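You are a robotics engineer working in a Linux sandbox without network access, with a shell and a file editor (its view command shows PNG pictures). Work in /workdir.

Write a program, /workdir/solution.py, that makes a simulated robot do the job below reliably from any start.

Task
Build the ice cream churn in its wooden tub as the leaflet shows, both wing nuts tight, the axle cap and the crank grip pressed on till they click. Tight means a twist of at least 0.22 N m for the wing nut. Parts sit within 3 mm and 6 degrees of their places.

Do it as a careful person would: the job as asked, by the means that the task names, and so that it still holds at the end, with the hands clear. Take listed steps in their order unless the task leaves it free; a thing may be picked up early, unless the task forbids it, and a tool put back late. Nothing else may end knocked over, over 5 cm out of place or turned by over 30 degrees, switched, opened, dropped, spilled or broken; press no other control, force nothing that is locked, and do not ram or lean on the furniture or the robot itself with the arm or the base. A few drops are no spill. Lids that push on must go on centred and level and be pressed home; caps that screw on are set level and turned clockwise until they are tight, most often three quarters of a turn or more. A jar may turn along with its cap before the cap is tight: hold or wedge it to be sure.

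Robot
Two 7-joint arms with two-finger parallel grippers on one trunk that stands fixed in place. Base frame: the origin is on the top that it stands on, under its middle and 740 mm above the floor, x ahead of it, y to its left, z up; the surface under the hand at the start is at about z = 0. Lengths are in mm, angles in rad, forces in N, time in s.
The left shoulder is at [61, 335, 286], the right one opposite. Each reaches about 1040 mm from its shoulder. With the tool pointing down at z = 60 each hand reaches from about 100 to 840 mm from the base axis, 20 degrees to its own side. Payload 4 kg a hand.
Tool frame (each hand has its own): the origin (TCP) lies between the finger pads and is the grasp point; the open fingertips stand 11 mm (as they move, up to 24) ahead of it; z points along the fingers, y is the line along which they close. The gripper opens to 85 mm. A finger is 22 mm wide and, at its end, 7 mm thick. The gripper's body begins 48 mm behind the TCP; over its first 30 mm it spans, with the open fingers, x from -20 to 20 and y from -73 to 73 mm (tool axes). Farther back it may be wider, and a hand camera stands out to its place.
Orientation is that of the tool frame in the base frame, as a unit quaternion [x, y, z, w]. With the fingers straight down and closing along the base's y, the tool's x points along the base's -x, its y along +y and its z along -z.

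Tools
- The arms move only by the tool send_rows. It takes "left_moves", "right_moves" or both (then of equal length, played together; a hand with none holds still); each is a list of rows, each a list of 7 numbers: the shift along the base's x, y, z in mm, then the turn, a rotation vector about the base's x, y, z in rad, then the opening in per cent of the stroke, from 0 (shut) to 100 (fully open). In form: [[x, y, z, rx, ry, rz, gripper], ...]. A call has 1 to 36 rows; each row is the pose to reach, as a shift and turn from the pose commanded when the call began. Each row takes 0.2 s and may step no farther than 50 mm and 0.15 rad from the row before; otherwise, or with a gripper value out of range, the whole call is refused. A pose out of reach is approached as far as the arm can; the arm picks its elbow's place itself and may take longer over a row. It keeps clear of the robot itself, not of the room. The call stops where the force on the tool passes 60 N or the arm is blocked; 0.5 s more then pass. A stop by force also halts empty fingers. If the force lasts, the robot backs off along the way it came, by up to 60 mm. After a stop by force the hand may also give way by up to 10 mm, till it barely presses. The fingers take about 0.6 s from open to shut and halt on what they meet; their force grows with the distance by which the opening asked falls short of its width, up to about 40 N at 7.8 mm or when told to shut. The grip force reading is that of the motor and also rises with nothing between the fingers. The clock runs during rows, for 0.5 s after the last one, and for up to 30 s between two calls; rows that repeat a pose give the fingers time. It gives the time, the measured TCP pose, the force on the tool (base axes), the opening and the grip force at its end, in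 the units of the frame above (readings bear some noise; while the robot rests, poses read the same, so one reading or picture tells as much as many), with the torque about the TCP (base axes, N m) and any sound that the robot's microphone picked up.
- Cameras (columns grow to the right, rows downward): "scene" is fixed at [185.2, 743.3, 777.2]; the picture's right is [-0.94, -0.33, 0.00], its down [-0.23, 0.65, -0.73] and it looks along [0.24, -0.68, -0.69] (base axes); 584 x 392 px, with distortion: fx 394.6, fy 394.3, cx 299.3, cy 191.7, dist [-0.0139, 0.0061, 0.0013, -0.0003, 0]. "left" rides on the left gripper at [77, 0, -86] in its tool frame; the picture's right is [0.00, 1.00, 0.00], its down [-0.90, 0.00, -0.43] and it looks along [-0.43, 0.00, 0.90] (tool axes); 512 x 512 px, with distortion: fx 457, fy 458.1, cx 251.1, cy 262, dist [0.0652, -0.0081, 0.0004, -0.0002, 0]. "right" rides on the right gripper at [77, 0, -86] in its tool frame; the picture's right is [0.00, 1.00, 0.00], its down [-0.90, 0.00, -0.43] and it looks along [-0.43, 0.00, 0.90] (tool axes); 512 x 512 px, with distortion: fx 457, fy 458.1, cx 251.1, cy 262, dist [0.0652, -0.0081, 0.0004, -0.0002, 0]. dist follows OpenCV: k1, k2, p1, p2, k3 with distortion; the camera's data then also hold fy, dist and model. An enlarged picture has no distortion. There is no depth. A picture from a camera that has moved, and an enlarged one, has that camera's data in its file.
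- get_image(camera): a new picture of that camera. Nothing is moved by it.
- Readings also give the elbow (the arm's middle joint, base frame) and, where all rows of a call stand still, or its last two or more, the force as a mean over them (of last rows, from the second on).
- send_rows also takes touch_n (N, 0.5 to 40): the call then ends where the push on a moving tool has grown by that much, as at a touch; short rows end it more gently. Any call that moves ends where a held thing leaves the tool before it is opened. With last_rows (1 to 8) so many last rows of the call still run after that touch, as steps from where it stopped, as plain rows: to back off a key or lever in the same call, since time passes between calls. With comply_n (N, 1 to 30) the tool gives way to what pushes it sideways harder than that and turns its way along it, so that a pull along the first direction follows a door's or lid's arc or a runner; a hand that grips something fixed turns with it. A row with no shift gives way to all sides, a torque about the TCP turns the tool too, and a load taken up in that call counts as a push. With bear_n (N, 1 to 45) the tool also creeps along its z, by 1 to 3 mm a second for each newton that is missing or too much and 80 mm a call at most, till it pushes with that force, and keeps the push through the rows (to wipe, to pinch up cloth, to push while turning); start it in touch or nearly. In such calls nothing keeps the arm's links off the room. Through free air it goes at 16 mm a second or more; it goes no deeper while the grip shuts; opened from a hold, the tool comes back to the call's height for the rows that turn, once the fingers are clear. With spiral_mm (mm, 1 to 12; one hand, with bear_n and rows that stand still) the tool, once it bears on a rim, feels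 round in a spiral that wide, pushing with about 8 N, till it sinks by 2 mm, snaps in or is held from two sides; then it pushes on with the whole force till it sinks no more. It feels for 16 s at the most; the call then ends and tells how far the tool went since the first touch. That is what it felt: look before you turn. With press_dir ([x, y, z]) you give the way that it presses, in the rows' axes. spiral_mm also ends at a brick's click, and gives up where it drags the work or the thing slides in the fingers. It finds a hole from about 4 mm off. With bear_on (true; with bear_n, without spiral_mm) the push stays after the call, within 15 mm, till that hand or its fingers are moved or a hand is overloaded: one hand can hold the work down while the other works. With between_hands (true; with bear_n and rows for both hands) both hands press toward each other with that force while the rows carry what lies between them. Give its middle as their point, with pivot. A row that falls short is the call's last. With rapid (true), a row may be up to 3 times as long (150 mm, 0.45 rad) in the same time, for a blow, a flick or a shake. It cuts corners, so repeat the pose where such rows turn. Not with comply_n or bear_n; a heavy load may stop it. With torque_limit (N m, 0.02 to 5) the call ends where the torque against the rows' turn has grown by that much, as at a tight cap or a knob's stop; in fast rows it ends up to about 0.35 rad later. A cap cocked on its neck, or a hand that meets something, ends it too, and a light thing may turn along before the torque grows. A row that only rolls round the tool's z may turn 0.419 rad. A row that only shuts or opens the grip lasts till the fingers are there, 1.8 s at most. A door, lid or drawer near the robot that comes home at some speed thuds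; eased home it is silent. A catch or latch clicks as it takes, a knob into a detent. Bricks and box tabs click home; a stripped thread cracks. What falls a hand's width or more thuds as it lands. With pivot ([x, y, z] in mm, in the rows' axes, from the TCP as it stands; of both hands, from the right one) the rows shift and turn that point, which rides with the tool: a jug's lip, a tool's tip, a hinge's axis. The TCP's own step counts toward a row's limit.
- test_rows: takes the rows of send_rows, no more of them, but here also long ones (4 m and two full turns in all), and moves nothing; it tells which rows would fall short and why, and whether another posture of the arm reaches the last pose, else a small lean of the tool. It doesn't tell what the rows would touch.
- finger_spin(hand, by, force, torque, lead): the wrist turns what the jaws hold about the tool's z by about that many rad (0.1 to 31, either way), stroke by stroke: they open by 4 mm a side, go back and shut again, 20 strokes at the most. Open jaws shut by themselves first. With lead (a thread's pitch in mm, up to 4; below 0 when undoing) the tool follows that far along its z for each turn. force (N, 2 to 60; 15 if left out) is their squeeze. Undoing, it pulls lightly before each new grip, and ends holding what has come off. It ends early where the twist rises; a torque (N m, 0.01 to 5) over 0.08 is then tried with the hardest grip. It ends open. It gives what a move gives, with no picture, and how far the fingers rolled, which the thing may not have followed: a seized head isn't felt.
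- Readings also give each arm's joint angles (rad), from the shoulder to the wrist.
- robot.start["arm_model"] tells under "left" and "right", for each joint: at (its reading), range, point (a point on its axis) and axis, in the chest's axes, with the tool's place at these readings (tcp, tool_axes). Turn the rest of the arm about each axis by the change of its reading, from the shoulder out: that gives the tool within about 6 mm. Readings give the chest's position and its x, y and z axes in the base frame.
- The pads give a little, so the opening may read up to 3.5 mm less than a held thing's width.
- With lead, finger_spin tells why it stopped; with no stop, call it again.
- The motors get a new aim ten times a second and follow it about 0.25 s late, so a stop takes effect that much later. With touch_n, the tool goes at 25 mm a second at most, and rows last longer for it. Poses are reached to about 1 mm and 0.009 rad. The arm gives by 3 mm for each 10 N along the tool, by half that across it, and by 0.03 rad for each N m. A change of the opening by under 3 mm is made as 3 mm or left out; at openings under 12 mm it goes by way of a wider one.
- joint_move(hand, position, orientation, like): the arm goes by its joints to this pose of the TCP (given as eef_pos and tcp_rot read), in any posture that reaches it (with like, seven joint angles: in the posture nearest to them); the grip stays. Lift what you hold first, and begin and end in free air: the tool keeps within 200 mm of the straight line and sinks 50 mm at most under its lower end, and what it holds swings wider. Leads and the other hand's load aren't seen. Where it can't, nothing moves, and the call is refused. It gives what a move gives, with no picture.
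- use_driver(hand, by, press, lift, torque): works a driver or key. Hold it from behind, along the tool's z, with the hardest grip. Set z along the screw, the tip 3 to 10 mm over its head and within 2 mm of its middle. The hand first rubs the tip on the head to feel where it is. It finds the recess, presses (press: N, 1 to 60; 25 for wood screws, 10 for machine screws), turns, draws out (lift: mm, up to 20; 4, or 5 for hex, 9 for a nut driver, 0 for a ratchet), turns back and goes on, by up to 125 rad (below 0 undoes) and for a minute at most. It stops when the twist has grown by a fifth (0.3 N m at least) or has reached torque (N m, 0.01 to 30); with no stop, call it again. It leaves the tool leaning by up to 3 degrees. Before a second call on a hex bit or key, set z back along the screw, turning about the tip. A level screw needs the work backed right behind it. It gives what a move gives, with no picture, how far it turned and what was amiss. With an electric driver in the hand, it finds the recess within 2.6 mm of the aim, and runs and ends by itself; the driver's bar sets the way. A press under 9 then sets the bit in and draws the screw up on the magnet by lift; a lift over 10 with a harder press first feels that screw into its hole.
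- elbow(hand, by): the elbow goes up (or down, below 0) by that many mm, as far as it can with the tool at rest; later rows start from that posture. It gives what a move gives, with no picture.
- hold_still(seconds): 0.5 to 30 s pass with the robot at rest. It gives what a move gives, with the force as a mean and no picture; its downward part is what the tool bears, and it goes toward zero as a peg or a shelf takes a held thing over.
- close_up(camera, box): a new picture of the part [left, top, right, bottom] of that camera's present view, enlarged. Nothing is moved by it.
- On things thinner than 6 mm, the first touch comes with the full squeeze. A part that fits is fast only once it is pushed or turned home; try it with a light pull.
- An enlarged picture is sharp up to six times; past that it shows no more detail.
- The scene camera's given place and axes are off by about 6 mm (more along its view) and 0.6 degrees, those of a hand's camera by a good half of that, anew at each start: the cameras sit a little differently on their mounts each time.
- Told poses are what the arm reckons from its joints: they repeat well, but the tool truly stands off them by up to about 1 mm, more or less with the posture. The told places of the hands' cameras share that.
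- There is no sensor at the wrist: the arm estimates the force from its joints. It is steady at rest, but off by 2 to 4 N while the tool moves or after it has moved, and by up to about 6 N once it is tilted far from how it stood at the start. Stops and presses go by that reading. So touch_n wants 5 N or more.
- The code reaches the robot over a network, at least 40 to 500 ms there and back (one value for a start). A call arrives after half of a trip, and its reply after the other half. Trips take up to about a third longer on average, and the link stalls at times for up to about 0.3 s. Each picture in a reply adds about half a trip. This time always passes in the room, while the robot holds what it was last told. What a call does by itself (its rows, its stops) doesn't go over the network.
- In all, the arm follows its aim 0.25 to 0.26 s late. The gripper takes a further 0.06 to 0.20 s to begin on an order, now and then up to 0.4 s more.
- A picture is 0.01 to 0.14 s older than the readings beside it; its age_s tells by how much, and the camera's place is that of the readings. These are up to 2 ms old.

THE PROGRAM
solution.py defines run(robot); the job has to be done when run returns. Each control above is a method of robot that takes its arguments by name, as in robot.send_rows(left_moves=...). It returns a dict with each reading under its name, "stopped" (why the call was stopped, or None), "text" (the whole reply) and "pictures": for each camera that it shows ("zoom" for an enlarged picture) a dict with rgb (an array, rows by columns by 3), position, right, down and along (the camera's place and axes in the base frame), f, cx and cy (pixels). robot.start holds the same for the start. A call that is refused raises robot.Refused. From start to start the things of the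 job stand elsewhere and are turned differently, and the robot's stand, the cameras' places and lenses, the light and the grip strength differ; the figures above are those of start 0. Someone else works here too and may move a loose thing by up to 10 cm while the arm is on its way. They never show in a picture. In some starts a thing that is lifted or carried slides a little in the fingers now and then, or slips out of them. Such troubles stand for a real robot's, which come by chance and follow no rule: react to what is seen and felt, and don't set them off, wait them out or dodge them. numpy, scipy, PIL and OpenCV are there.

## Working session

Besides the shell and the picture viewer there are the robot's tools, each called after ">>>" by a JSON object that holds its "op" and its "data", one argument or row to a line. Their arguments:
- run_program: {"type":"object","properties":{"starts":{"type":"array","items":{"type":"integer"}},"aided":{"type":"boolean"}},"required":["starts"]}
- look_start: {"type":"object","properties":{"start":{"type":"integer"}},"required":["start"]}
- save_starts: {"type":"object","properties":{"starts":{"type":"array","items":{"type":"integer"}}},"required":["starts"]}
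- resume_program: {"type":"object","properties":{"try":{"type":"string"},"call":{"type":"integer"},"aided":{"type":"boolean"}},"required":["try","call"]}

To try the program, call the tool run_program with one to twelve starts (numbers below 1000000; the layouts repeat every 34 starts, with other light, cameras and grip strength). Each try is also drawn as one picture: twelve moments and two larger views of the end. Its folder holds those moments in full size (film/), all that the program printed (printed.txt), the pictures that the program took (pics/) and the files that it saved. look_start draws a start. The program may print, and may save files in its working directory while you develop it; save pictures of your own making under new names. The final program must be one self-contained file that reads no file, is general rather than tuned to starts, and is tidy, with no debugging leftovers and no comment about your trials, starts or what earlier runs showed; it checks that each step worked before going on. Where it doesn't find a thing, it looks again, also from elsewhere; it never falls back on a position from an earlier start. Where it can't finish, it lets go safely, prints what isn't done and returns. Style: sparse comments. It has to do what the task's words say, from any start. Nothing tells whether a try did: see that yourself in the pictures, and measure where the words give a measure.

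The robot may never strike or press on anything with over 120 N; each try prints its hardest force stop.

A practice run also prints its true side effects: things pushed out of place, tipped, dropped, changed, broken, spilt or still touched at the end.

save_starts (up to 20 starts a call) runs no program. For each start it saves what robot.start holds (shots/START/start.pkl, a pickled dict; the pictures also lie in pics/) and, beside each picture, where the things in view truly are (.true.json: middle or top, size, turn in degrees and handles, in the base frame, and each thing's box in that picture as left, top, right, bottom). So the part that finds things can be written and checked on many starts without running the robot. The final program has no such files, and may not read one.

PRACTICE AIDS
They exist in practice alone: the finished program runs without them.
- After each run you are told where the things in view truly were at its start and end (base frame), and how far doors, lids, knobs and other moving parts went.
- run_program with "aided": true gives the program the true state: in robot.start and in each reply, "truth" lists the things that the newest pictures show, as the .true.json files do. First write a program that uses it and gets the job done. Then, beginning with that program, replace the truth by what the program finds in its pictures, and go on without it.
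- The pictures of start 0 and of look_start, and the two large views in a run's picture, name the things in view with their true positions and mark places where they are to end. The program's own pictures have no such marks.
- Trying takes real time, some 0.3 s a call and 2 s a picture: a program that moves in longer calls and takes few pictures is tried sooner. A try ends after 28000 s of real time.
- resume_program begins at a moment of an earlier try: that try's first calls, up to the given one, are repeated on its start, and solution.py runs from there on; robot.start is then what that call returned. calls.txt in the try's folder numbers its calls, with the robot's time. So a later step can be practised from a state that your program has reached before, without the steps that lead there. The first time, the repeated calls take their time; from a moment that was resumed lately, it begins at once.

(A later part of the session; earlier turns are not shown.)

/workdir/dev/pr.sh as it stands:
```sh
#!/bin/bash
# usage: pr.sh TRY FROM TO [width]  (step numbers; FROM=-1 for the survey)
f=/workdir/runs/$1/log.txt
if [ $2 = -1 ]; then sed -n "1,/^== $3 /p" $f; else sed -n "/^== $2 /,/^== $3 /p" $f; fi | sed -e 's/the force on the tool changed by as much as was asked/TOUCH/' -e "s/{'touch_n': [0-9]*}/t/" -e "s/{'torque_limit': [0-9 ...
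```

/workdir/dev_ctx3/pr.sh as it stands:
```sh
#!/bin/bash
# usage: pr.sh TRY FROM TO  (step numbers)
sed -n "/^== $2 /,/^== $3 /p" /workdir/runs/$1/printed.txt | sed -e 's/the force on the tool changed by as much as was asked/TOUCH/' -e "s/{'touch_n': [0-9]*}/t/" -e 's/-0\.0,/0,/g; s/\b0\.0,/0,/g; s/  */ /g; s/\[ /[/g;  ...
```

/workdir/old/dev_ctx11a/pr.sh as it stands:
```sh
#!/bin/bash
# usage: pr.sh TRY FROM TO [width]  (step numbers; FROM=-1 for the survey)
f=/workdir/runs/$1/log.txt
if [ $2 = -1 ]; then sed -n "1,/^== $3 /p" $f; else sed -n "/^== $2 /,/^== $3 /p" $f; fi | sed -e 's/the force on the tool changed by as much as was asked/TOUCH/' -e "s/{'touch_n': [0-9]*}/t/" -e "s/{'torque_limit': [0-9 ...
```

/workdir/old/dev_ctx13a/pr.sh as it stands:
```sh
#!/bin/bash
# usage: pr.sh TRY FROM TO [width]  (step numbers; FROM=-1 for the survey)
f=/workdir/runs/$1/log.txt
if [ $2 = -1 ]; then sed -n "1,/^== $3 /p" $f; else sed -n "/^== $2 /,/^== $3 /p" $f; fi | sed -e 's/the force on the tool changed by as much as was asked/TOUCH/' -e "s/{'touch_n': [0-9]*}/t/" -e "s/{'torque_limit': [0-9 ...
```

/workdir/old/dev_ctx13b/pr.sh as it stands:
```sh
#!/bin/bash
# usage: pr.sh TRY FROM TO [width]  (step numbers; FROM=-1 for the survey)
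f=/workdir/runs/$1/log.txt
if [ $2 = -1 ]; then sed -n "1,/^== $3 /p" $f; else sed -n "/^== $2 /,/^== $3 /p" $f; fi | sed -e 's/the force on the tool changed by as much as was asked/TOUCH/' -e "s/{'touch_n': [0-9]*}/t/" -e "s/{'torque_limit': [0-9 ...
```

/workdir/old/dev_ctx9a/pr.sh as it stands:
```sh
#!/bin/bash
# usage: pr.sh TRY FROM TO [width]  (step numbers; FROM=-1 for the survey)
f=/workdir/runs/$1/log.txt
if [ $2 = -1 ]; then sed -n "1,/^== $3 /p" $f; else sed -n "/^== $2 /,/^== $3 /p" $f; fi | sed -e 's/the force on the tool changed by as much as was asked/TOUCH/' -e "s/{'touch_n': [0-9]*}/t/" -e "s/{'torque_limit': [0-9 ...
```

```bash
cd /workdir; grep -n "^== " runs/046_start54/log.txt | cut -c1-120; bash dev/pr.sh 046_start54 8 10 170 | tail -120
```

```text
98:== 0 freezer block
125:== 1 freezer block
152:== 2 cream can
197:== 3 paddle
230:== 4 cover
283:== 5 bridge
314:== 6 wing nut
419:== 7 wing nut
521:== 8 bush
589:== 9 small gear
638:== 10 large gear
667:== 11 crank
696:== 12 crank grip
748:== 13 axle cap
787:== 14 crank
824:== 20 done
== 8 bush
 plan bush right cost=4.1 w=25 tilt=20/20 from [782 -17 0 0 0 -30.] to [302 -49 0 0 0 165.] cpu=63
1096 #533 approach r [0,0,0,0.0] tcp=[302.9 -328.3 1048.8] F=[0.2,1.5,3.7] w=41.1 
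 [140] locate_approach bush d=[-0.7 0.1 0 0 0 0] sc=0.44>0.92/177 at [781.3 -16.4 0 0 0 -30] true-est=[0.7 -0.6 0] yaw=95.0 tilt=0
 rel=1.22
1113 #539 approach r [-10.4,-16.3,-79.3,0.0] tcp=[769.9 -35.1 74.7] F=[1.0,0.2,0.2] w=41.1 
 [141] approach bush d=[-0.3 -0.6 1.6 0 0 -0.2] sc=0.33>0.81/189 at [781 -17 1.6 0 0 -30.2] true-est=[1 0 -1.6] yaw=95.0 tilt=0
1116 #541 approach r [7.2,11.8,-39.9,-0.0] t tcp=[777.2 -23.2 33.1] F=[1.0,0,1.4] w=41.1 
1118 #542 pick r [0,0,0,0.0] tcp=[777.2 -23.2 33.6] F=[0.8,0.1,1.1] w=24.4 
1120 #543 lift_clear r [-0.1,0.2,29.8,-0.0] t part=[780.7 -17 30.8] F=[0.9,0.6,-1.3] w=24.4 
 [142] measure_hold bush d=[-2.7 0.3 3.7 -0.4 -2.1 0] sc=0.67>0.75/178 at [782.6 -13 28.2 2.2 -0.3 -30] true-est=[-1.4 -3.7 1.8] yaw=95.0 tilt=1
1123 #545 swing r J part=[779.3 -9.9 145.3] F=[1.3,-0.4,-1.2] w=24.4 
1125 #546 swing r J part=[754.5 -24.8 258.6] F=[1.4,0.5,0.6] w=24.4 
1127 #547 swing r J part=[703.6 3.3 260.1] F=[1.4,0,0.2] w=24.4 
1129 #548 swing r J part=[646.7 22.5 258.7] F=[1.8,-0.5,-0.1] w=24.4 
1132 #549 swing r J part=[526.4 36.2 259.3] F=[1.9,0.3,-0.8] w=24.4 
1138 #550 swing r J part=[301.7 -48.5 258.1] F=[0,1.1,-0.2] w=24.4 
1140 #551 swing r J part=[301.1 -48.3 29.4] F=[0.7,1.8,0.8] w=24.4 
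 [143] measure_hold bush d=[0.5 0 -0.8 -0.2 0.7 0.2] sc=0.62>0.67/176 at [301.3 -47.4 30 -0.5 -1.2 164.8] true-est=[0.7 1.5 2] yaw=-70.0 tilt=2
1143 #553 put_down r [0.2,-0.7,-24.4,0.0] t part=[302.5 -49.4 6.3] F=[-0.9,1.3,2.2] w=24.4 
1145 #554 put_down r [-0.5,0.4,-8.3,-0.0] t part=[301.4 -48.2 -1.5] F=[0.1,0.3,3.2] w=24.4 
1147 #555 back_off r [0,0,0,0.0] tcp=[304.2 -38.5 32.8] F=[0.5,0.6,2.0] w=32.5 
1149 #556 back_off r [2.5,7.7,22.4,0.0] tcp=[306.6 -30.9 56.1] F=[0.1,0.7,-0.8] w=32.5 
1151 #557 lift_clear r [0,0.3,30.2,0.0] t tcp=[306.4 -30.6 86.1] F=[-0.4,1.1,-1.1] w=32.5 
 plan bush right cost=4.0 w=25 tilt=0/0 from [302 -49 0 0 0 -90.] to [550 6 160 0 0 -135.] cpu=65
 [144] locate_approach bush d=[0.1 3 0 0 0 0] sc=0.07>0.90/159 at [301.8 -45.8 0 0 0 -90] true-est=[0.2 -0.2 0] yaw=-70.0 tilt=0
 rel=1.20
1158 #560 approach r [45.1,3.0,-68.2,0.0] tcp=[301.7 -46 77.2] F=[-0.7,0.2,0.8] w=41.6 
 [145] approach bush d=[0 0 -0.4 0 0 0.1] sc=0.80>0.85/171 at [301.8 -45.8 -0.4 0 0 -89.9] true-est=[0.2 -0.2 0.4] yaw=-70.0 tilt=0
1162 #562 approach r [0,0.1,-41.7,0.0] t tcp=[302.3 -45.7 35.7] F=[0.3,0.9,1.3] w=41.6 
1163 #563 pick r [0,0,0,0.0] tcp=[302.3 -45.7 36.1] F=[0.6,0.4,2.1] w=23.1 
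1165 #564 lift_clear r [0.2,0,30.1,0.0] t part=[301.6 -46.1 30.3] F=[-0.6,1.0,-1.4] w=23.1 
 [146] measure_hold bush d=[0.3 0.1 0.4 -0.2 -0.4 -0.2] sc=0.23>0.75/133 at [301.8 -46.2 29.9 -0.9 0.2 -89.6] true-est=[1.1 0.1 0.1] yaw=-68.0 tilt=1
1170 #566 swing r J part=[302.5 -46.2 260.3] F=[1.3,1.3,-1.2] w=23.1 
1173 #567 swing r J part=[512.3 46.1 260] F=[0.1,0.1,0.3] w=23.1 
1175 #568 swing r J part=[511.7 45.9 209.9] F=[-0.2,1.1,1.4] w=23.1 
 [147] measure_hold bush d=[0 0 -0.1 0 -0.2 0] sc=0.81>0.81/135 at [511.7 45.9 210 0 0.5 -135.1] true-est=[0.3 -0.8 0] yaw=-114.0 tilt=1
 [148] track bridge d=[2.2 -0.1 0 0 0 -0.1] sc=0.07>0.11/281 at [552.1 5.6 160 0 0 179.3] true-est=[-1.1 -15.6 -0.5] yaw=-170.0 tilt=0
!! TROUBLE Trouble the tub is not where it was ['insert','aim','track_churn']
1178 #571 lift_clear r [-0.2,0.1,30.1,-0.0] t part=[512.3 45.5 240] F=[0.3,1.1,-0.9] w=23.1 
1184 #572 swing r J part=[539.2 -6.6 311.2] F=[1.7,-0.5,0.0] w=23.1 
 [149] track bridge d=[-1.1 1 0 0 0 1.6] sc=0.15>0.21/186 at [548.8 6.8 160 0 0 -179.1] true-est=[2.2 -16.8 -0.5] yaw=-170.0 tilt=0
 [150] track bridge d=[4.3 -2.2 0 0 0 2.8] sc=0.42>0.46/103 at [453.6 -8.4 160 0 0 -146.1] true-est=[97.4 -1.6 -0.5] yaw=-170.0 tilt=0
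1188 #574 swing r J part=[399.6 2.7 209.3] F=[1.5,0.4,0.4] w=23.1 
 [151] measure_hold bush d=[0 0 0 0 0.1 0] sc=0.74>0.74/134 at [399.8 2.7 209.3 0.2 -0.2 -100.9] true-est=[1.3 -0.7 -0.3] yaw=-80.0 tilt=1
 [152] track bridge d=[-1.2 1.3 0 0 0 -0.1] sc=0.00>0.05/312 at [452.3 -7.1 160 0 0 -146.2] true-est=[98.7 -2.9 -0.5] yaw=-170.0 tilt=0
!! TROUBLE Trouble the tub is not where it was ['insert','aim','track_churn']
1192 #577 lift_clear r [-0.1,-0.1,29.9,0.0] t part=[400 2.5 239.4] F=[1.1,0.6,-1.8] w=23.1 
1196 #578 swing r J part=[444.2 -21.5 311.2] F=[0.8,0.9,-0.3] w=23.1 
 [153] track bridge d=[0.1 2.3 0 0 0 0.4] sc=-0.01>0.11/196 at [453.7 -6.1 160 0 0 -145.7] true-est=[97.3 -3.9 -0.5] yaw=-170.0 tilt=0
 [154] track bridge d=[0 0 0 0 0 -0.] sc=0.87>0.87/328 at [550.4 -9.3 160 0 0 -170.1] true-est=[0.6 -0.7 -0.5] yaw=-170.0 tilt=0
1202 #580 swing r J part=[506.4 22.7 209.8] F=[-1.4,0.6,1.3] w=23.1 
 [155] measure_hold bush d=[0 0 0 0 0 -0.] sc=0.81>0.81/134 at [506.5 22.7 209.8 0.2 0.1 -124.5] true-est=[0.5 -0.6 0.2] yaw=-103.0 tilt=1
 [156] track bridge d=[0 -0.2 0 0 0 0] sc=0.84>0.86/305 at [550.4 -9.5 160 0 0 -170.1] true-est=[0.6 -0.5 -0.5] yaw=-170.0 tilt=0
 [157] pinpoint paddle d=[1 -1.1 0 0 0 -0.1] sc=0.27>0.66/30 at [552 -10 16.5 0 0 -108.9] true-est=[0 0 -0.] yaw=-110.0 tilt=0
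 [158] pinpoint bridge d=[0 0.2 0 0 0 0] sc=0.41>0.43/20 at [550.4 -9.3 160 0 0 -170.1] true-est=[0.6 -0.7 -0.5] yaw=-170.0 tilt=0
1206 #585 aim r [45.8,-32.8,0.3,-0.0] part=[551.7 -10.3 209.6] F=[0,1.5,0.1] w=23.1 
 [159] measure_hold bush d=[0 0 0 0 0 -0.] sc=0.80>0.80/134 at [551.9 -10.3 209.6 -0.2 0 -124.9] true-est=[0.1 -0.7 0.4] yaw=-104.0 tilt=1
1209 #587 enter r [0.1,0,-17.8,0.0] t part=[551.7 -10.4 191.5] F=[0,0.5,-0.4] w=23.1 
1211 #588 enter r [0.2,0.1,-8.3,0.0] t part=[551.8 -10.4 183.2] F=[0.5,-0.6,0.5] w=23.1 
1212 #589 enter r [-1.5,0.8,-9.5,0.0] t part=[551.1 -8.6 174.6] F=[-0.5,-0.3,1.2] w=23.1 
1214 #590 enter r [-0.3,-0.5,-9.0,-0.0] t part=[550.8 -9.2 165] F=[0.6,-0.1,0.6] w=23.1 
1216 #591 settle r [0.3,0.1,-6.7,-0.0] t part=[550.8 -9.2 160.1] F=[-0.2,-0.8,3.9] w=23.1 
1217 #592 back_off r [0,0,0,0.0] tcp=[550.5 -9.5 194.5] F=[0.2,-0.6,0.5] w=31.2 
1219 #593 back_off r [-0.2,-0.1,23.9,-0.0] tcp=[550.4 -9.3 218.6] F=[-0.1,-0.4,-1.3] w=31.2 
 [160] measure bush d=[0.1 0 0.5 0.2 0.3 0] sc=0.76>0.81/153 at [550.8 -9.2 160.6 -0.3 0.4 -124.7] true-est=[0.1 -0.8 -0.6] yaw=-103.0 tilt=0
1222 #595 lift_clear r [0,0,30.0,-0.0] t tcp=[550.4 -9.2 248.8] F=[-0.1,0.4,-1.0] w=31.2 
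1228 #597 stand_at r [0,0,0,0.0] tcp=[455.8 -75.9 374.7] F=[2.1,1.3,-0.1] w=85.3 
== 9 small gear
 plan small gear left cost=4.3 w=40 tilt=20/20 from [719 28 0 0 0 -53.] to [302 -49 0 0 0 180.] cpu=69
1239 #603 approach l [0,0,0,0.0] tcp=[303.3 328.9 1048.6] F=[-0.3,-2.0,-0.3] w=56.4 
 [161] locate_approach smallgear d=[0.1 -0.5 0 0 0 0.2] sc=0.57>0.68/282 at [718.7 27.5 0 0 0 -52.5] true-est=[-0.7 -0.5 0] yaw=-53.0 tilt=0
 rel=1.24
1254 #609 approach l [2.9,18.3,-79.4,0.0] tcp=[721.5 47.4 66.4] F=[0.1,-0.5,1.1] w=56.4 
 [162] approach smallgear d=[0 0.2 0.6 0 0 0] sc=0.58>0.71/255 at [718.7 27.7 0.6 0 0 -52.6] true-est=[-0.7 -0.7 -0.6] yaw=-53.0 tilt=0
1257 #611 approach l [-2.1,-14.1,-39.7,-0.0] t tcp=[719.4 33 26.8] F=[1.3,-0.3,0.5] w=56.4 
1259 #612 pick l [0,0,0,0.0] tcp=[719.5 32.9 26.5] F=[1.3,-0.3,0.7] w=40.0 
1262 #613 lift_clear l [0,-0.1,30.0,-0.0] t part=[719.2 28.3 30.3] F=[0.6,-0.5,0.3] w=40.0 
 [163] measure_hold smallgear d=[-0.6 0 0.1 0 0.1 0.1] sc=0.39>0.70/254 at [719.2 27.7 30.4 0.2 -0.1 -52.6] true-est=[-0.2 0.3 -0.4] yaw=-53.0 tilt=0
1264 #615 swing l J part=[735.6 21.4 88.5] F=[0.3,-0.8,0.3] w=40.0 
1266 #616 swing l J part=[748.4 18.3 146.3] F=[0.4,0.8,-0.1] w=40.0 
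1268 #617 swing l J part=[757.4 15.8 205.8] F=[0.4,-0.6,0.7] w=40.0 
1269 #618 swing l J part=[760.7 14.7 267.1] F=[1.2,-1.4,0.2] w=40.0 
1275 #619 swing l J part=[301.5 -49.3 260] F=[0.5,-1.0,0.8] w=40.0 
1278 #620 swing l J part=[301.7 -48.6 29.9] F=[0.3,-0.5,2.0] w=40.0 
 [164] measure_hold smallgear d=[-0.1 0 0 0 0.2 0] sc=0.73>0.75/254 at [301.7 -48.6 30 0.3 -0.3 -179.9] true-est=[0.3 -0.4 1] yaw=-180.0 tilt=0
1281 #622 put_down l [0.1,-0.2,-24.1,-0.0] t part=[301.7 -48.7 6] F=[1.4,0.5,2.8] w=40.0 
1283 #623 put_down l [0,0,-8.0,-0.0] t part=[302 -48.7 0] F=[1.1,1.1,5.6] w=40.0 
1284 #624 back_off l [0,0,0,0.0] tcp=[306.1 -53.1 24.2] F=[1.2,0.1,1.7] w=48.1 
1286 #625 back_off l [6.0,-6.0,22.2,-0.0] tcp=[312.1 -58.9 46.8] F=[-0.4,-0.5,-0.2] w=48.1 
1288 #626 lift_clear l [0.1,0.2,30.0,0.0] t tcp=[311.9 -59 76.9] F=[-0.7,-0.9,0.7] w=48.1 
 plan small gear left cost=0.3 w=40 tilt=0/0 from [302 -49 0 0 0 90.] to [552 -10 178 0 0 71.] cpu=70
 [165] locate_approach smallgear d=[0.6 -0.7 0 0 0 -0.3] sc=0.39>0.75/301 at [302.2 -49.5 0 0 0 89.7] true-est=[-0.2 0.5 0] yaw=180.0 tilt=0
 rel=1.36
1296 #629 approach l [44.1,11.1,-68.0,-0.0] tcp=[302 -50.4 67.4] F=[1.4,-0.3,0.9] w=55.9 
 [166] approach smallgear d=[-0.1 0.1 -0.3 0 0 0.1] sc=0.67>0.70/281 at [302.2 -49.4 -0.3 0 0 89.7] true-est=[-0.2 0.4 0.3] yaw=180.0 tilt=0
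1299 #631 approach l [0.1,0.5,-42.5,0.0] t tcp=[302.1 -49.1 24.1] F=[1.0,-0.7,2.1] w=55.9 
1302 #632 pick l [0,0,0,0.0] tcp=[302.3 -49.5 24.6] F=[0.7,-0.2,5.3] w=40.0 
1304 #633 lift_clear l [0,-0.3,30.4,-0.0] t part=[302.4 -49.5 30.9] F=[0.8,0.3,0.0] w=40.0 
 [167] measure_hold smallgear d=[0 0.1 0.4 0 0.1 0] sc=0.59>0.65/268 at [302.4 -49.5 30.5 -0.2 -0.1 89.6] true-est=[-0.4 0.5 -0.5] yaw=180.0 tilt=0
1308 #635 swing l J part=[301.7 -49.3 260.7] F=[0,-1.7,-0.4] w=40.0 
1311 #636 swing l J part=[497.1 -5.6 260.7] F=[0.1,-1.2,1.2] w=40.0 
1313 #637 swing l J part=[496.9 -5.8 222.8] F=[-1.0,-0.9,0.5] w=40.0 
 [168] measure_hold smallgear d=[-0.1 0 0 0 0.2 -0.1] sc=0.63>0.64/268 at [496.9 -5.8 222.8 -0.2 -0.1 71.2] true-est=[0.1 -0.2 0.2] yaw=161.0 tilt=0
 [169] track bridge d=[0.5 -0.1 0 0 0 -0.2] sc=0.78>0.81/166 at [551 -9.4 160 0 0 -170.3] true-est=[0 -0.6 -0.5] yaw=-170.0 tilt=0
 [170] pinpoint paddle d=[-0.2 0.4 0 0 0 -0.2] sc=0.64>0.80/30 at [552.3 -9.8 16.5 0 0 -109.3] true-est=[-0.3 -0.2 0] yaw=-110.0 tilt=0
1316 #641 aim l [55.5,-3.8,0,-0.0] part=[552.2 -9.5 223] F=[0.5,-1.2,1.8] w=40.0 
 [171] measure_hold smallgear d=[0 0 0 -0.1 -0.1 0.1] sc=0.61>0.61/268 at [552.2 -9.5 223 -0.1 -0.1 70.6] true-est=[-0.2 0.5 0] yaw=161.0 tilt=0
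1320 #643 enter l [0.1,-0.1,-31.1,0.0] t part=[552.6 -10 191.7] F=[0.8,-1.3,2.5] w=40.0 
1322 #644 enter l [-0.2,0.2,-8.4,-0.0] t part=[552.4 -9.8 184] F=[0.7,-0.7,1.8] w=40.0 
1323 #645 settle l [0.1,0,-7.3,0.0] t part=[552.3 -9.8 178.1] F=[0.1,0.3,4.7] w=40.0 
1324 #646 line_up l [-1.4,0.4,1.7,-0.0] part=[551 -9.2 178.1] F=[0.8,-0.6,2.4] w=40.0 
1326 #647 back_off l [0,0,0,0.0] tcp=[551.2 -9.4 202.6] F=[0.4,-0.7,1.8] w=48.1 
1328 #648 back_off l [0.2,-0.2,24.0,0.0] tcp=[551.4 -10.5 226.9] F=[-1.1,0.2,0.2] w=48.1 
 [172] measure smallgear d=[0.8 -0.5 -0.1 -0.2 0.2 -0.2] sc=0.17>0.69/266 at [551.8 -9.7 178 0.3 0.1 69.5] true-est=[0.2 -0.3 0] yaw=159.0 tilt=0
1331 #650 lift_clear l [0.1,-0.4,30.2,-0.0] t tcp=[550.8 -10 256.6] F=[-0.2,-0.2,-0.2] w=48.1 
1336 #652 stand_at l [0,0,0,0.0] tcp=[456.2 56.6 377.4] F=[0.8,-1.3,0.1] w=85.3 
== 10 large gear
```

```bash
cd /workdir; bash dev/pr.sh 046_start54 7 8 150 | grep -v "swing\|rel=" | tail -70
```

```text
914 #453 tighten l [-0.1,0,-0.1,0.1] t tcp=[662.5 5.1 204.2] F=[-0.8,-0.4,2.0] w=48.1 M=0.03 q=[0.5 -1.5] 
916 #454 tighten l [0,0,0,0.0] tcp=[662.3 5.2 204.3] F=[-1.8,0.1,2.1] w=15.1 M=0.03 q=[0.5 -1.5] 
921 #455 tighten l [0,0,-0.6,-3.2] tq tcp=[662 4.8 203.7] F=[-2.7,-2.1,1.5] w=14.8 M=0.22 q=[0.2 1.6] 
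922 #456 tighten l [0,0,0,0.0] tcp=[662.4 5.3 203.4] F=[-0.3,0.3,1.5] w=48.1 M=0.18 q=[0.2 1.6] 
926 #457 tighten l [0,0,0,3.1] tcp=[662.1 5.6 202.7] F=[-0.3,0,1.3] w=48.1 M=0.05 q=[0.5 -1.5] 
 [130] measure wingnut d=[0.8 1 -0.1 -0.3 0 3.5] sc=0.16>0.54/227 at [662.5 5.4 176 -0.6 0.4 81.1] true-est=[-0.5 -0.5 0] yaw=-99.0 tilt=0
928 #459 tighten l [0.3,0,0.2,0.1] t tcp=[662.6 4.9 203.3] F=[-0.4,-1.3,0.7] w=48.1 M=0.09 q=[0.5 -1.5] 
930 #460 tighten l [0,0,0,0.0] tcp=[662.4 5.2 203.1] F=[-2.1,-0.3,1.6] w=15.1 M=0.07 q=[0.5 -1.5] 
935 #461 tighten l [0,0,-0.6,-3.2] tq tcp=[662.1 4.5 202.6] F=[-2.8,-0.9,2.0] w=14.8 M=0.07 q=[0.2 1.6] 
936 #462 tighten l [0,0,0,0.0] tcp=[662.7 5 203.3] F=[0.4,0.3,1.8] w=48.1 M=0.03 q=[0.2 1.6] 
940 #463 tighten l [0,0,0,3.1] tcp=[662.7 5.7 202.4] F=[-0.3,-0.6,0.4] w=48.1 M=0.09 q=[0.6 -1.4] 
 [131] measure wingnut d=[0.8 1.5 -0.2 -0.3 -0.2 3.9] sc=0.12>0.53/227 at [662.6 5.8 175.3 -0.1 0.3 81.5] true-est=[-0.7 -0.9 -0.3] yaw=82.0 tilt=0
942 #465 tighten l [-0.1,0.3,-0.2,0.1] t tcp=[662.7 5.4 202.3] F=[0.3,-0.9,1.0] w=48.1 M=0.1 q=[0.6 -1.5] 
944 #466 tighten l [0,0,0,0.0] tcp=[662.6 5.2 202.7] F=[-0.2,-0.5,1.3] w=15.1 M=0.06 q=[0.6 -1.5] 
949 #467 tighten l [0,0,-0.6,-3.2] tq tcp=[662.1 4.9 202] F=[-3.2,-1.8,1.5] w=14.8 M=0.07 q=[0.2 1.6] 
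951 #468 tighten l [0,0,0,0.0] tcp=[663.3 5.6 201.5] F=[-1.1,-0.6,0.8] w=48.1 M=0.16 q=[0.2 1.6] 
955 #469 tighten l [0,0,0,3.1] tcp=[662.6 5.3 201.6] F=[-0.2,1.1,1.8] w=48.1 M=0.1 q=[0.6 -1.4] 
 [132] measure wingnut d=[0.3 0.8 0.1 -0.3 -0.1 3.2] sc=0.18>0.54/227 at [662.3 4.9 174.7 -0.6 0.5 80.9] true-est=[-0.3 0 -0.7] yaw=-99.0 tilt=0
957 #471 tighten l [-0.4,-0.6,0,0.1] t tcp=[662.1 4.9 202.1] F=[-0.2,0.6,2.3] w=48.1 M=0.06 q=[0.7 -1.5] 
959 #472 tighten l [0,0,0,0.0] tcp=[662.3 5 202] F=[1.3,0.4,2.3] w=15.1 M=-0.01 q=[0.7 -1.5] 
964 #473 tighten l [0,0,-0.6,-3.2] tq tcp=[662.4 5.3 201.4] F=[0.7,-0.4,1.4] w=14.8 M=0.12 q=[0.3 1.7] 
965 #474 tighten l [0,0,0,0.0] tcp=[662.4 5.3 201.3] F=[0.1,-0.2,1.4] w=48.1 M=0.12 q=[0.3 1.7] 
970 #475 tighten l [0,0,0,3.1] tcp=[662.4 5.2 201.2] F=[0.6,-0.4,-0.1] w=48.1 M=0.07 q=[0.7 -1.4] 
 [133] measure wingnut d=[0.1 0.4 0.2 -0.2 0 2.8] sc=0.30>0.54/227 at [662.6 5.7 174.2 -0.4 0.3 81] true-est=[-0.6 -0.8 -0.2] yaw=81.0 tilt=0
971 #477 tighten l [0.2,0.6,0.1,0.1] t tcp=[662.2 6 201.4] F=[-0.4,-0.1,1.1] w=48.1 M=0.15 q=[0.7 -1.5] 
973 #478 tighten l [0,0,0,0.0] tcp=[662.7 5.7 201.5] F=[-0.6,0,1.5] w=15.1 M=0.13 q=[0.7 -1.5] 
978 #479 tighten l [0,0,-0.6,-3.2] tq tcp=[661.9 4.6 201.1] F=[0,-2.5,3.0] w=14.8 M=0.1 q=[0.3 1.7] 
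980 #480 tighten l [0,0,0,0.0] tcp=[662.6 6 201.3] F=[0.1,1.0,1.6] w=48.1 M=0.05 q=[0.3 1.7] 
984 #481 tighten l [0,0,0,3.1] tcp=[662.6 5.6 201.8] F=[1.3,-0.1,0.6] w=48.1 M=-0.04 q=[0.7 -1.4] 
 [134] measure wingnut d=[0.4 0.3 0.4 -0.2 -0.1 3.7] sc=0.27>0.51/227 at [662.5 4.7 174.2 -0.6 0.1 81.5] true-est=[-0.4 0.2 -1.2] yaw=-98.0 tilt=0
986 #483 tighten l [-0.1,-0.9,0,0.1] t tcp=[662.6 5 200.4] F=[0.4,1.0,0.9] w=48.1 M=-0.05 q=[0.7 -1.5] 
987 #484 tighten l [0,0,0,0.0] tcp=[662.2 4.9 200.9] F=[-1.5,1.8,1.3] w=15.1 M=-0.11 q=[0.7 -1.5] 
994 #485 tighten l [0,0,-0.6,-3.2] tq tcp=[662.3 5.2 200.3] F=[0.9,-0.8,1.6] w=14.8 M=0.02 q=[0.3 1.7] 
996 #486 tighten l [0,0,0,0.0] tcp=[662.3 5.2 200.3] F=[0.7,-0.7,1.6] w=48.1 M=0.05 q=[0.3 1.7] 
1000 #487 tighten l [0,0,0,3.1] tcp=[662.2 4.7 200.7] F=[-0.2,-0.6,2.1] w=48.1 M=0.16 q=[0.7 -1.4] 
 [135] measure wingnut d=[0.4 -0.2 0.2 -0.2 -0.2 3.6] sc=0.22>0.54/227 at [662.3 5.4 173.8 0.2 -0.2 81.5] true-est=[-0.3 -0.4 -1.8] yaw=82.0 tilt=0
1002 #489 tighten l [0,0.7,0.5,0.1] t tcp=[662 5.8 201] F=[-1.5,0,1.5] w=48.1 M=0.06 q=[0.7 -1.5] 
1004 #490 tighten l [0,0,0,0.0] tcp=[662.5 5.7 201.2] F=[0.2,-0.9,1.7] w=15.1 M=0.04 q=[0.7 -1.5] 
1009 #491 tighten l [0,0,-0.6,-3.2] tq tcp=[661.9 4.7 200.4] F=[0.1,-2.9,0.7] w=14.8 M=0.1 q=[0.4 1.7] 
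1010 #492 tighten l [0,0,0,0.0] tcp=[662.4 6 200.6] F=[-0.1,0.4,0.6] w=48.1 M=0.1 q=[0.4 1.7] 
1015 #493 tighten l [0,0,0,3.1] tcp=[662.1 5.5 200.1] F=[-0.7,-0.4,1.3] w=48.1 M=0.14 q=[0.8 -1.4] 
 [136] measure wingnut d=[0.5 0.5 0 -0.3 0 4.5] sc=0.18>0.55/227 at [662.6 5.5 173.1 -0.4 0.2 81.9] true-est=[-0.6 -0.6 -1.1] yaw=-98.0 tilt=0
1016 #495 tighten l [0.3,0,0.1,0.1] t tcp=[663 5.6 200.8] F=[-0.8,-0.2,1.8] w=48.1 M=0.05 q=[0.8 -1.5] 
1018 #496 tighten l [0,0,0,0.0] tcp=[662.7 5.8 200.5] F=[-1.5,0.1,1.3] w=15.1 M=0.06 q=[0.8 -1.5] 
1023 #497 tighten l [0,0,-0.6,-3.2] tq tcp=[661.9 4.5 200] F=[-2.5,-2.3,1.6] w=14.8 M=0.1 q=[0.4 1.7] 
1025 #498 tighten l [0,0,0,0.0] tcp=[662.9 5 199.7] F=[-0.2,-0.5,0.6] w=48.1 M=0.11 q=[0.4 1.7] 
1029 #499 tighten l [0,0,0,3.1] tcp=[662.8 5.5 199.4] F=[0.4,-0.6,1.1] w=48.1 M=0.06 q=[0.8 -1.4] 
 [137] measure wingnut d=[0.7 0.8 -0.2 -0.3 -0.2 4.1] sc=0.16>0.55/227 at [662.6 5.8 172.4 0 0.1 81.7] true-est=[-0.6 -0.8 -1.4] yaw=82.0 tilt=0
1031 #501 tighten l [-0.2,0.3,0,0.1] t tcp=[663 5.5 199.6] F=[0.2,-0.3,1.0] w=48.1 M=0.01 q=[0.8 -1.5] 
1032 #502 tighten l [0,0,0,0.0] tcp=[662.6 5.8 199.7] F=[1.0,-0.7,1.2] w=15.1 M=-0.02 q=[0.8 -1.5] 
1038 #503 tighten l [0,0,-0.6,-3.2] tq tcp=[661.8 4.9 199.2] F=[0.6,-4.4,1.1] w=14.8 M=0.1 q=[0.5 1.7] 
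1039 #504 tighten l [0,0,0,0.0] tcp=[662.5 6.2 199.1] F=[0.4,-0.8,0.8] w=48.1 M=0.0 q=[0.5 1.7] 
1043 #505 tighten l [0,0,0,3.1] tcp=[662.8 6.5 199.1] F=[0.3,-0.5,1.0] w=48.1 M=0.04 q=[0.8 -1.4] 
 [138] measure wingnut d=[1.1 1.6 -0.5 -0.3 0.1 4] sc=0.11>0.57/227 at [663.1 6.4 171.4 -0.7 0.3 81.7] true-est=[-1.1 -1.5 -0.4] yaw=-98.0 tilt=0
1045 #507 tighten l [0.4,0.3,-0.5,0.1] t tcp=[663.1 6.2 198] F=[-0.1,-0.4,1.1] w=48.1 M=0.06 q=[0.8 -1.4] 
1047 #508 tighten l [0,0,0,0.0] tcp=[662.7 6.3 198.1] F=[-1.4,-0.4,1.4] w=15.1 M=-0.02 q=[0.8 -1.4] 
1052 #509 tighten l [0,0,-0.6,-3.2] tq tcp=[661.2 8.6 197.3] F=[-8.1,2.8,1.6] w=16.9 M=-0.54 q=[0.5 1.7] 
1055 #510 tighten l [0,0,0,0.0] tcp=[661.8 8.8 196.3] F=[-0.4,-1.1,0.9] w=47.6 M=0.1 q=[0.5 1.7] 
1059 #511 tighten l [0,0,0,3.1] tcp=[662.9 6 198.1] F=[0,-0.6,0.0] w=47.6 M=-0.02 q=[0.8 -1.4] 
 [139] measure wingnut d=[1.7 0.6 -0.2 -0.3 0 -4.2] sc=0.03>0.30/231 at [662.3 9.3 170.3 0.4 0.2 72] true-est=[-0.4 -0.3 -0.3] yaw=31.0 tilt=0
1061 #513 tighten l [-0.6,3.3,-0.5,-0.1] t tcp=[662.5 9.1 197.7] F=[0.9,-0.2,0.3] w=47.6 M=0.04 q=[0.8 -1.3] 
1062 #514 tighten l [0,0,0,0.0] tcp=[662.4 9.4 197.7] F=[1.4,0.7,0.1] w=14.8 M=0.05 q=[0.8 -1.3] 
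1065 #515 tighten l [0,0,-0.6,-3.0] tq tcp=[662.4 9.2 197.6] F=[-0.8,-0.8,0.1] w=15.1 M=0.53 q=[0.7 -0.4] the torque grew by the amount asked 
1067 #516 feels_tight l [0,0,0,-0.1] tcp=[662.4 9.2 197.5] F=[-1.1,-2.5,1.1] w=16.9 M=1.27 q=[0.7 -0.3] 
1068 #517 tighten l [0,0,0,0.0] tcp=[662.4 9.2 197.5] F=[-0.3,-0.5,-0.3] w=48.4 M=0.07 q=[0.7 -0.3] 
1070 #518 back_off l [0,0,0,0.0] tcp=[662.4 9.2 197.4] F=[-0.3,-0.6,-0.3] w=56.4 
1071 #519 back_off l [0.1,-0.1,23.9,-0.0] tcp=[662.2 9.9 221.1] F=[0.1,-0.4,-0.5] w=56.4 
1073 #520 lift_clear l [-0.1,0.3,19.8,-0.0] t tcp=[662.3 9.5 241.1] F=[0.5,0.5,-0.8] w=56.4 
1085 #527 stand_at l [0,0,0,0.0] tcp=[453.7 69.6 377.8] F=[0.8,-0.7,0.3] w=85.3 
== 8 bush
```

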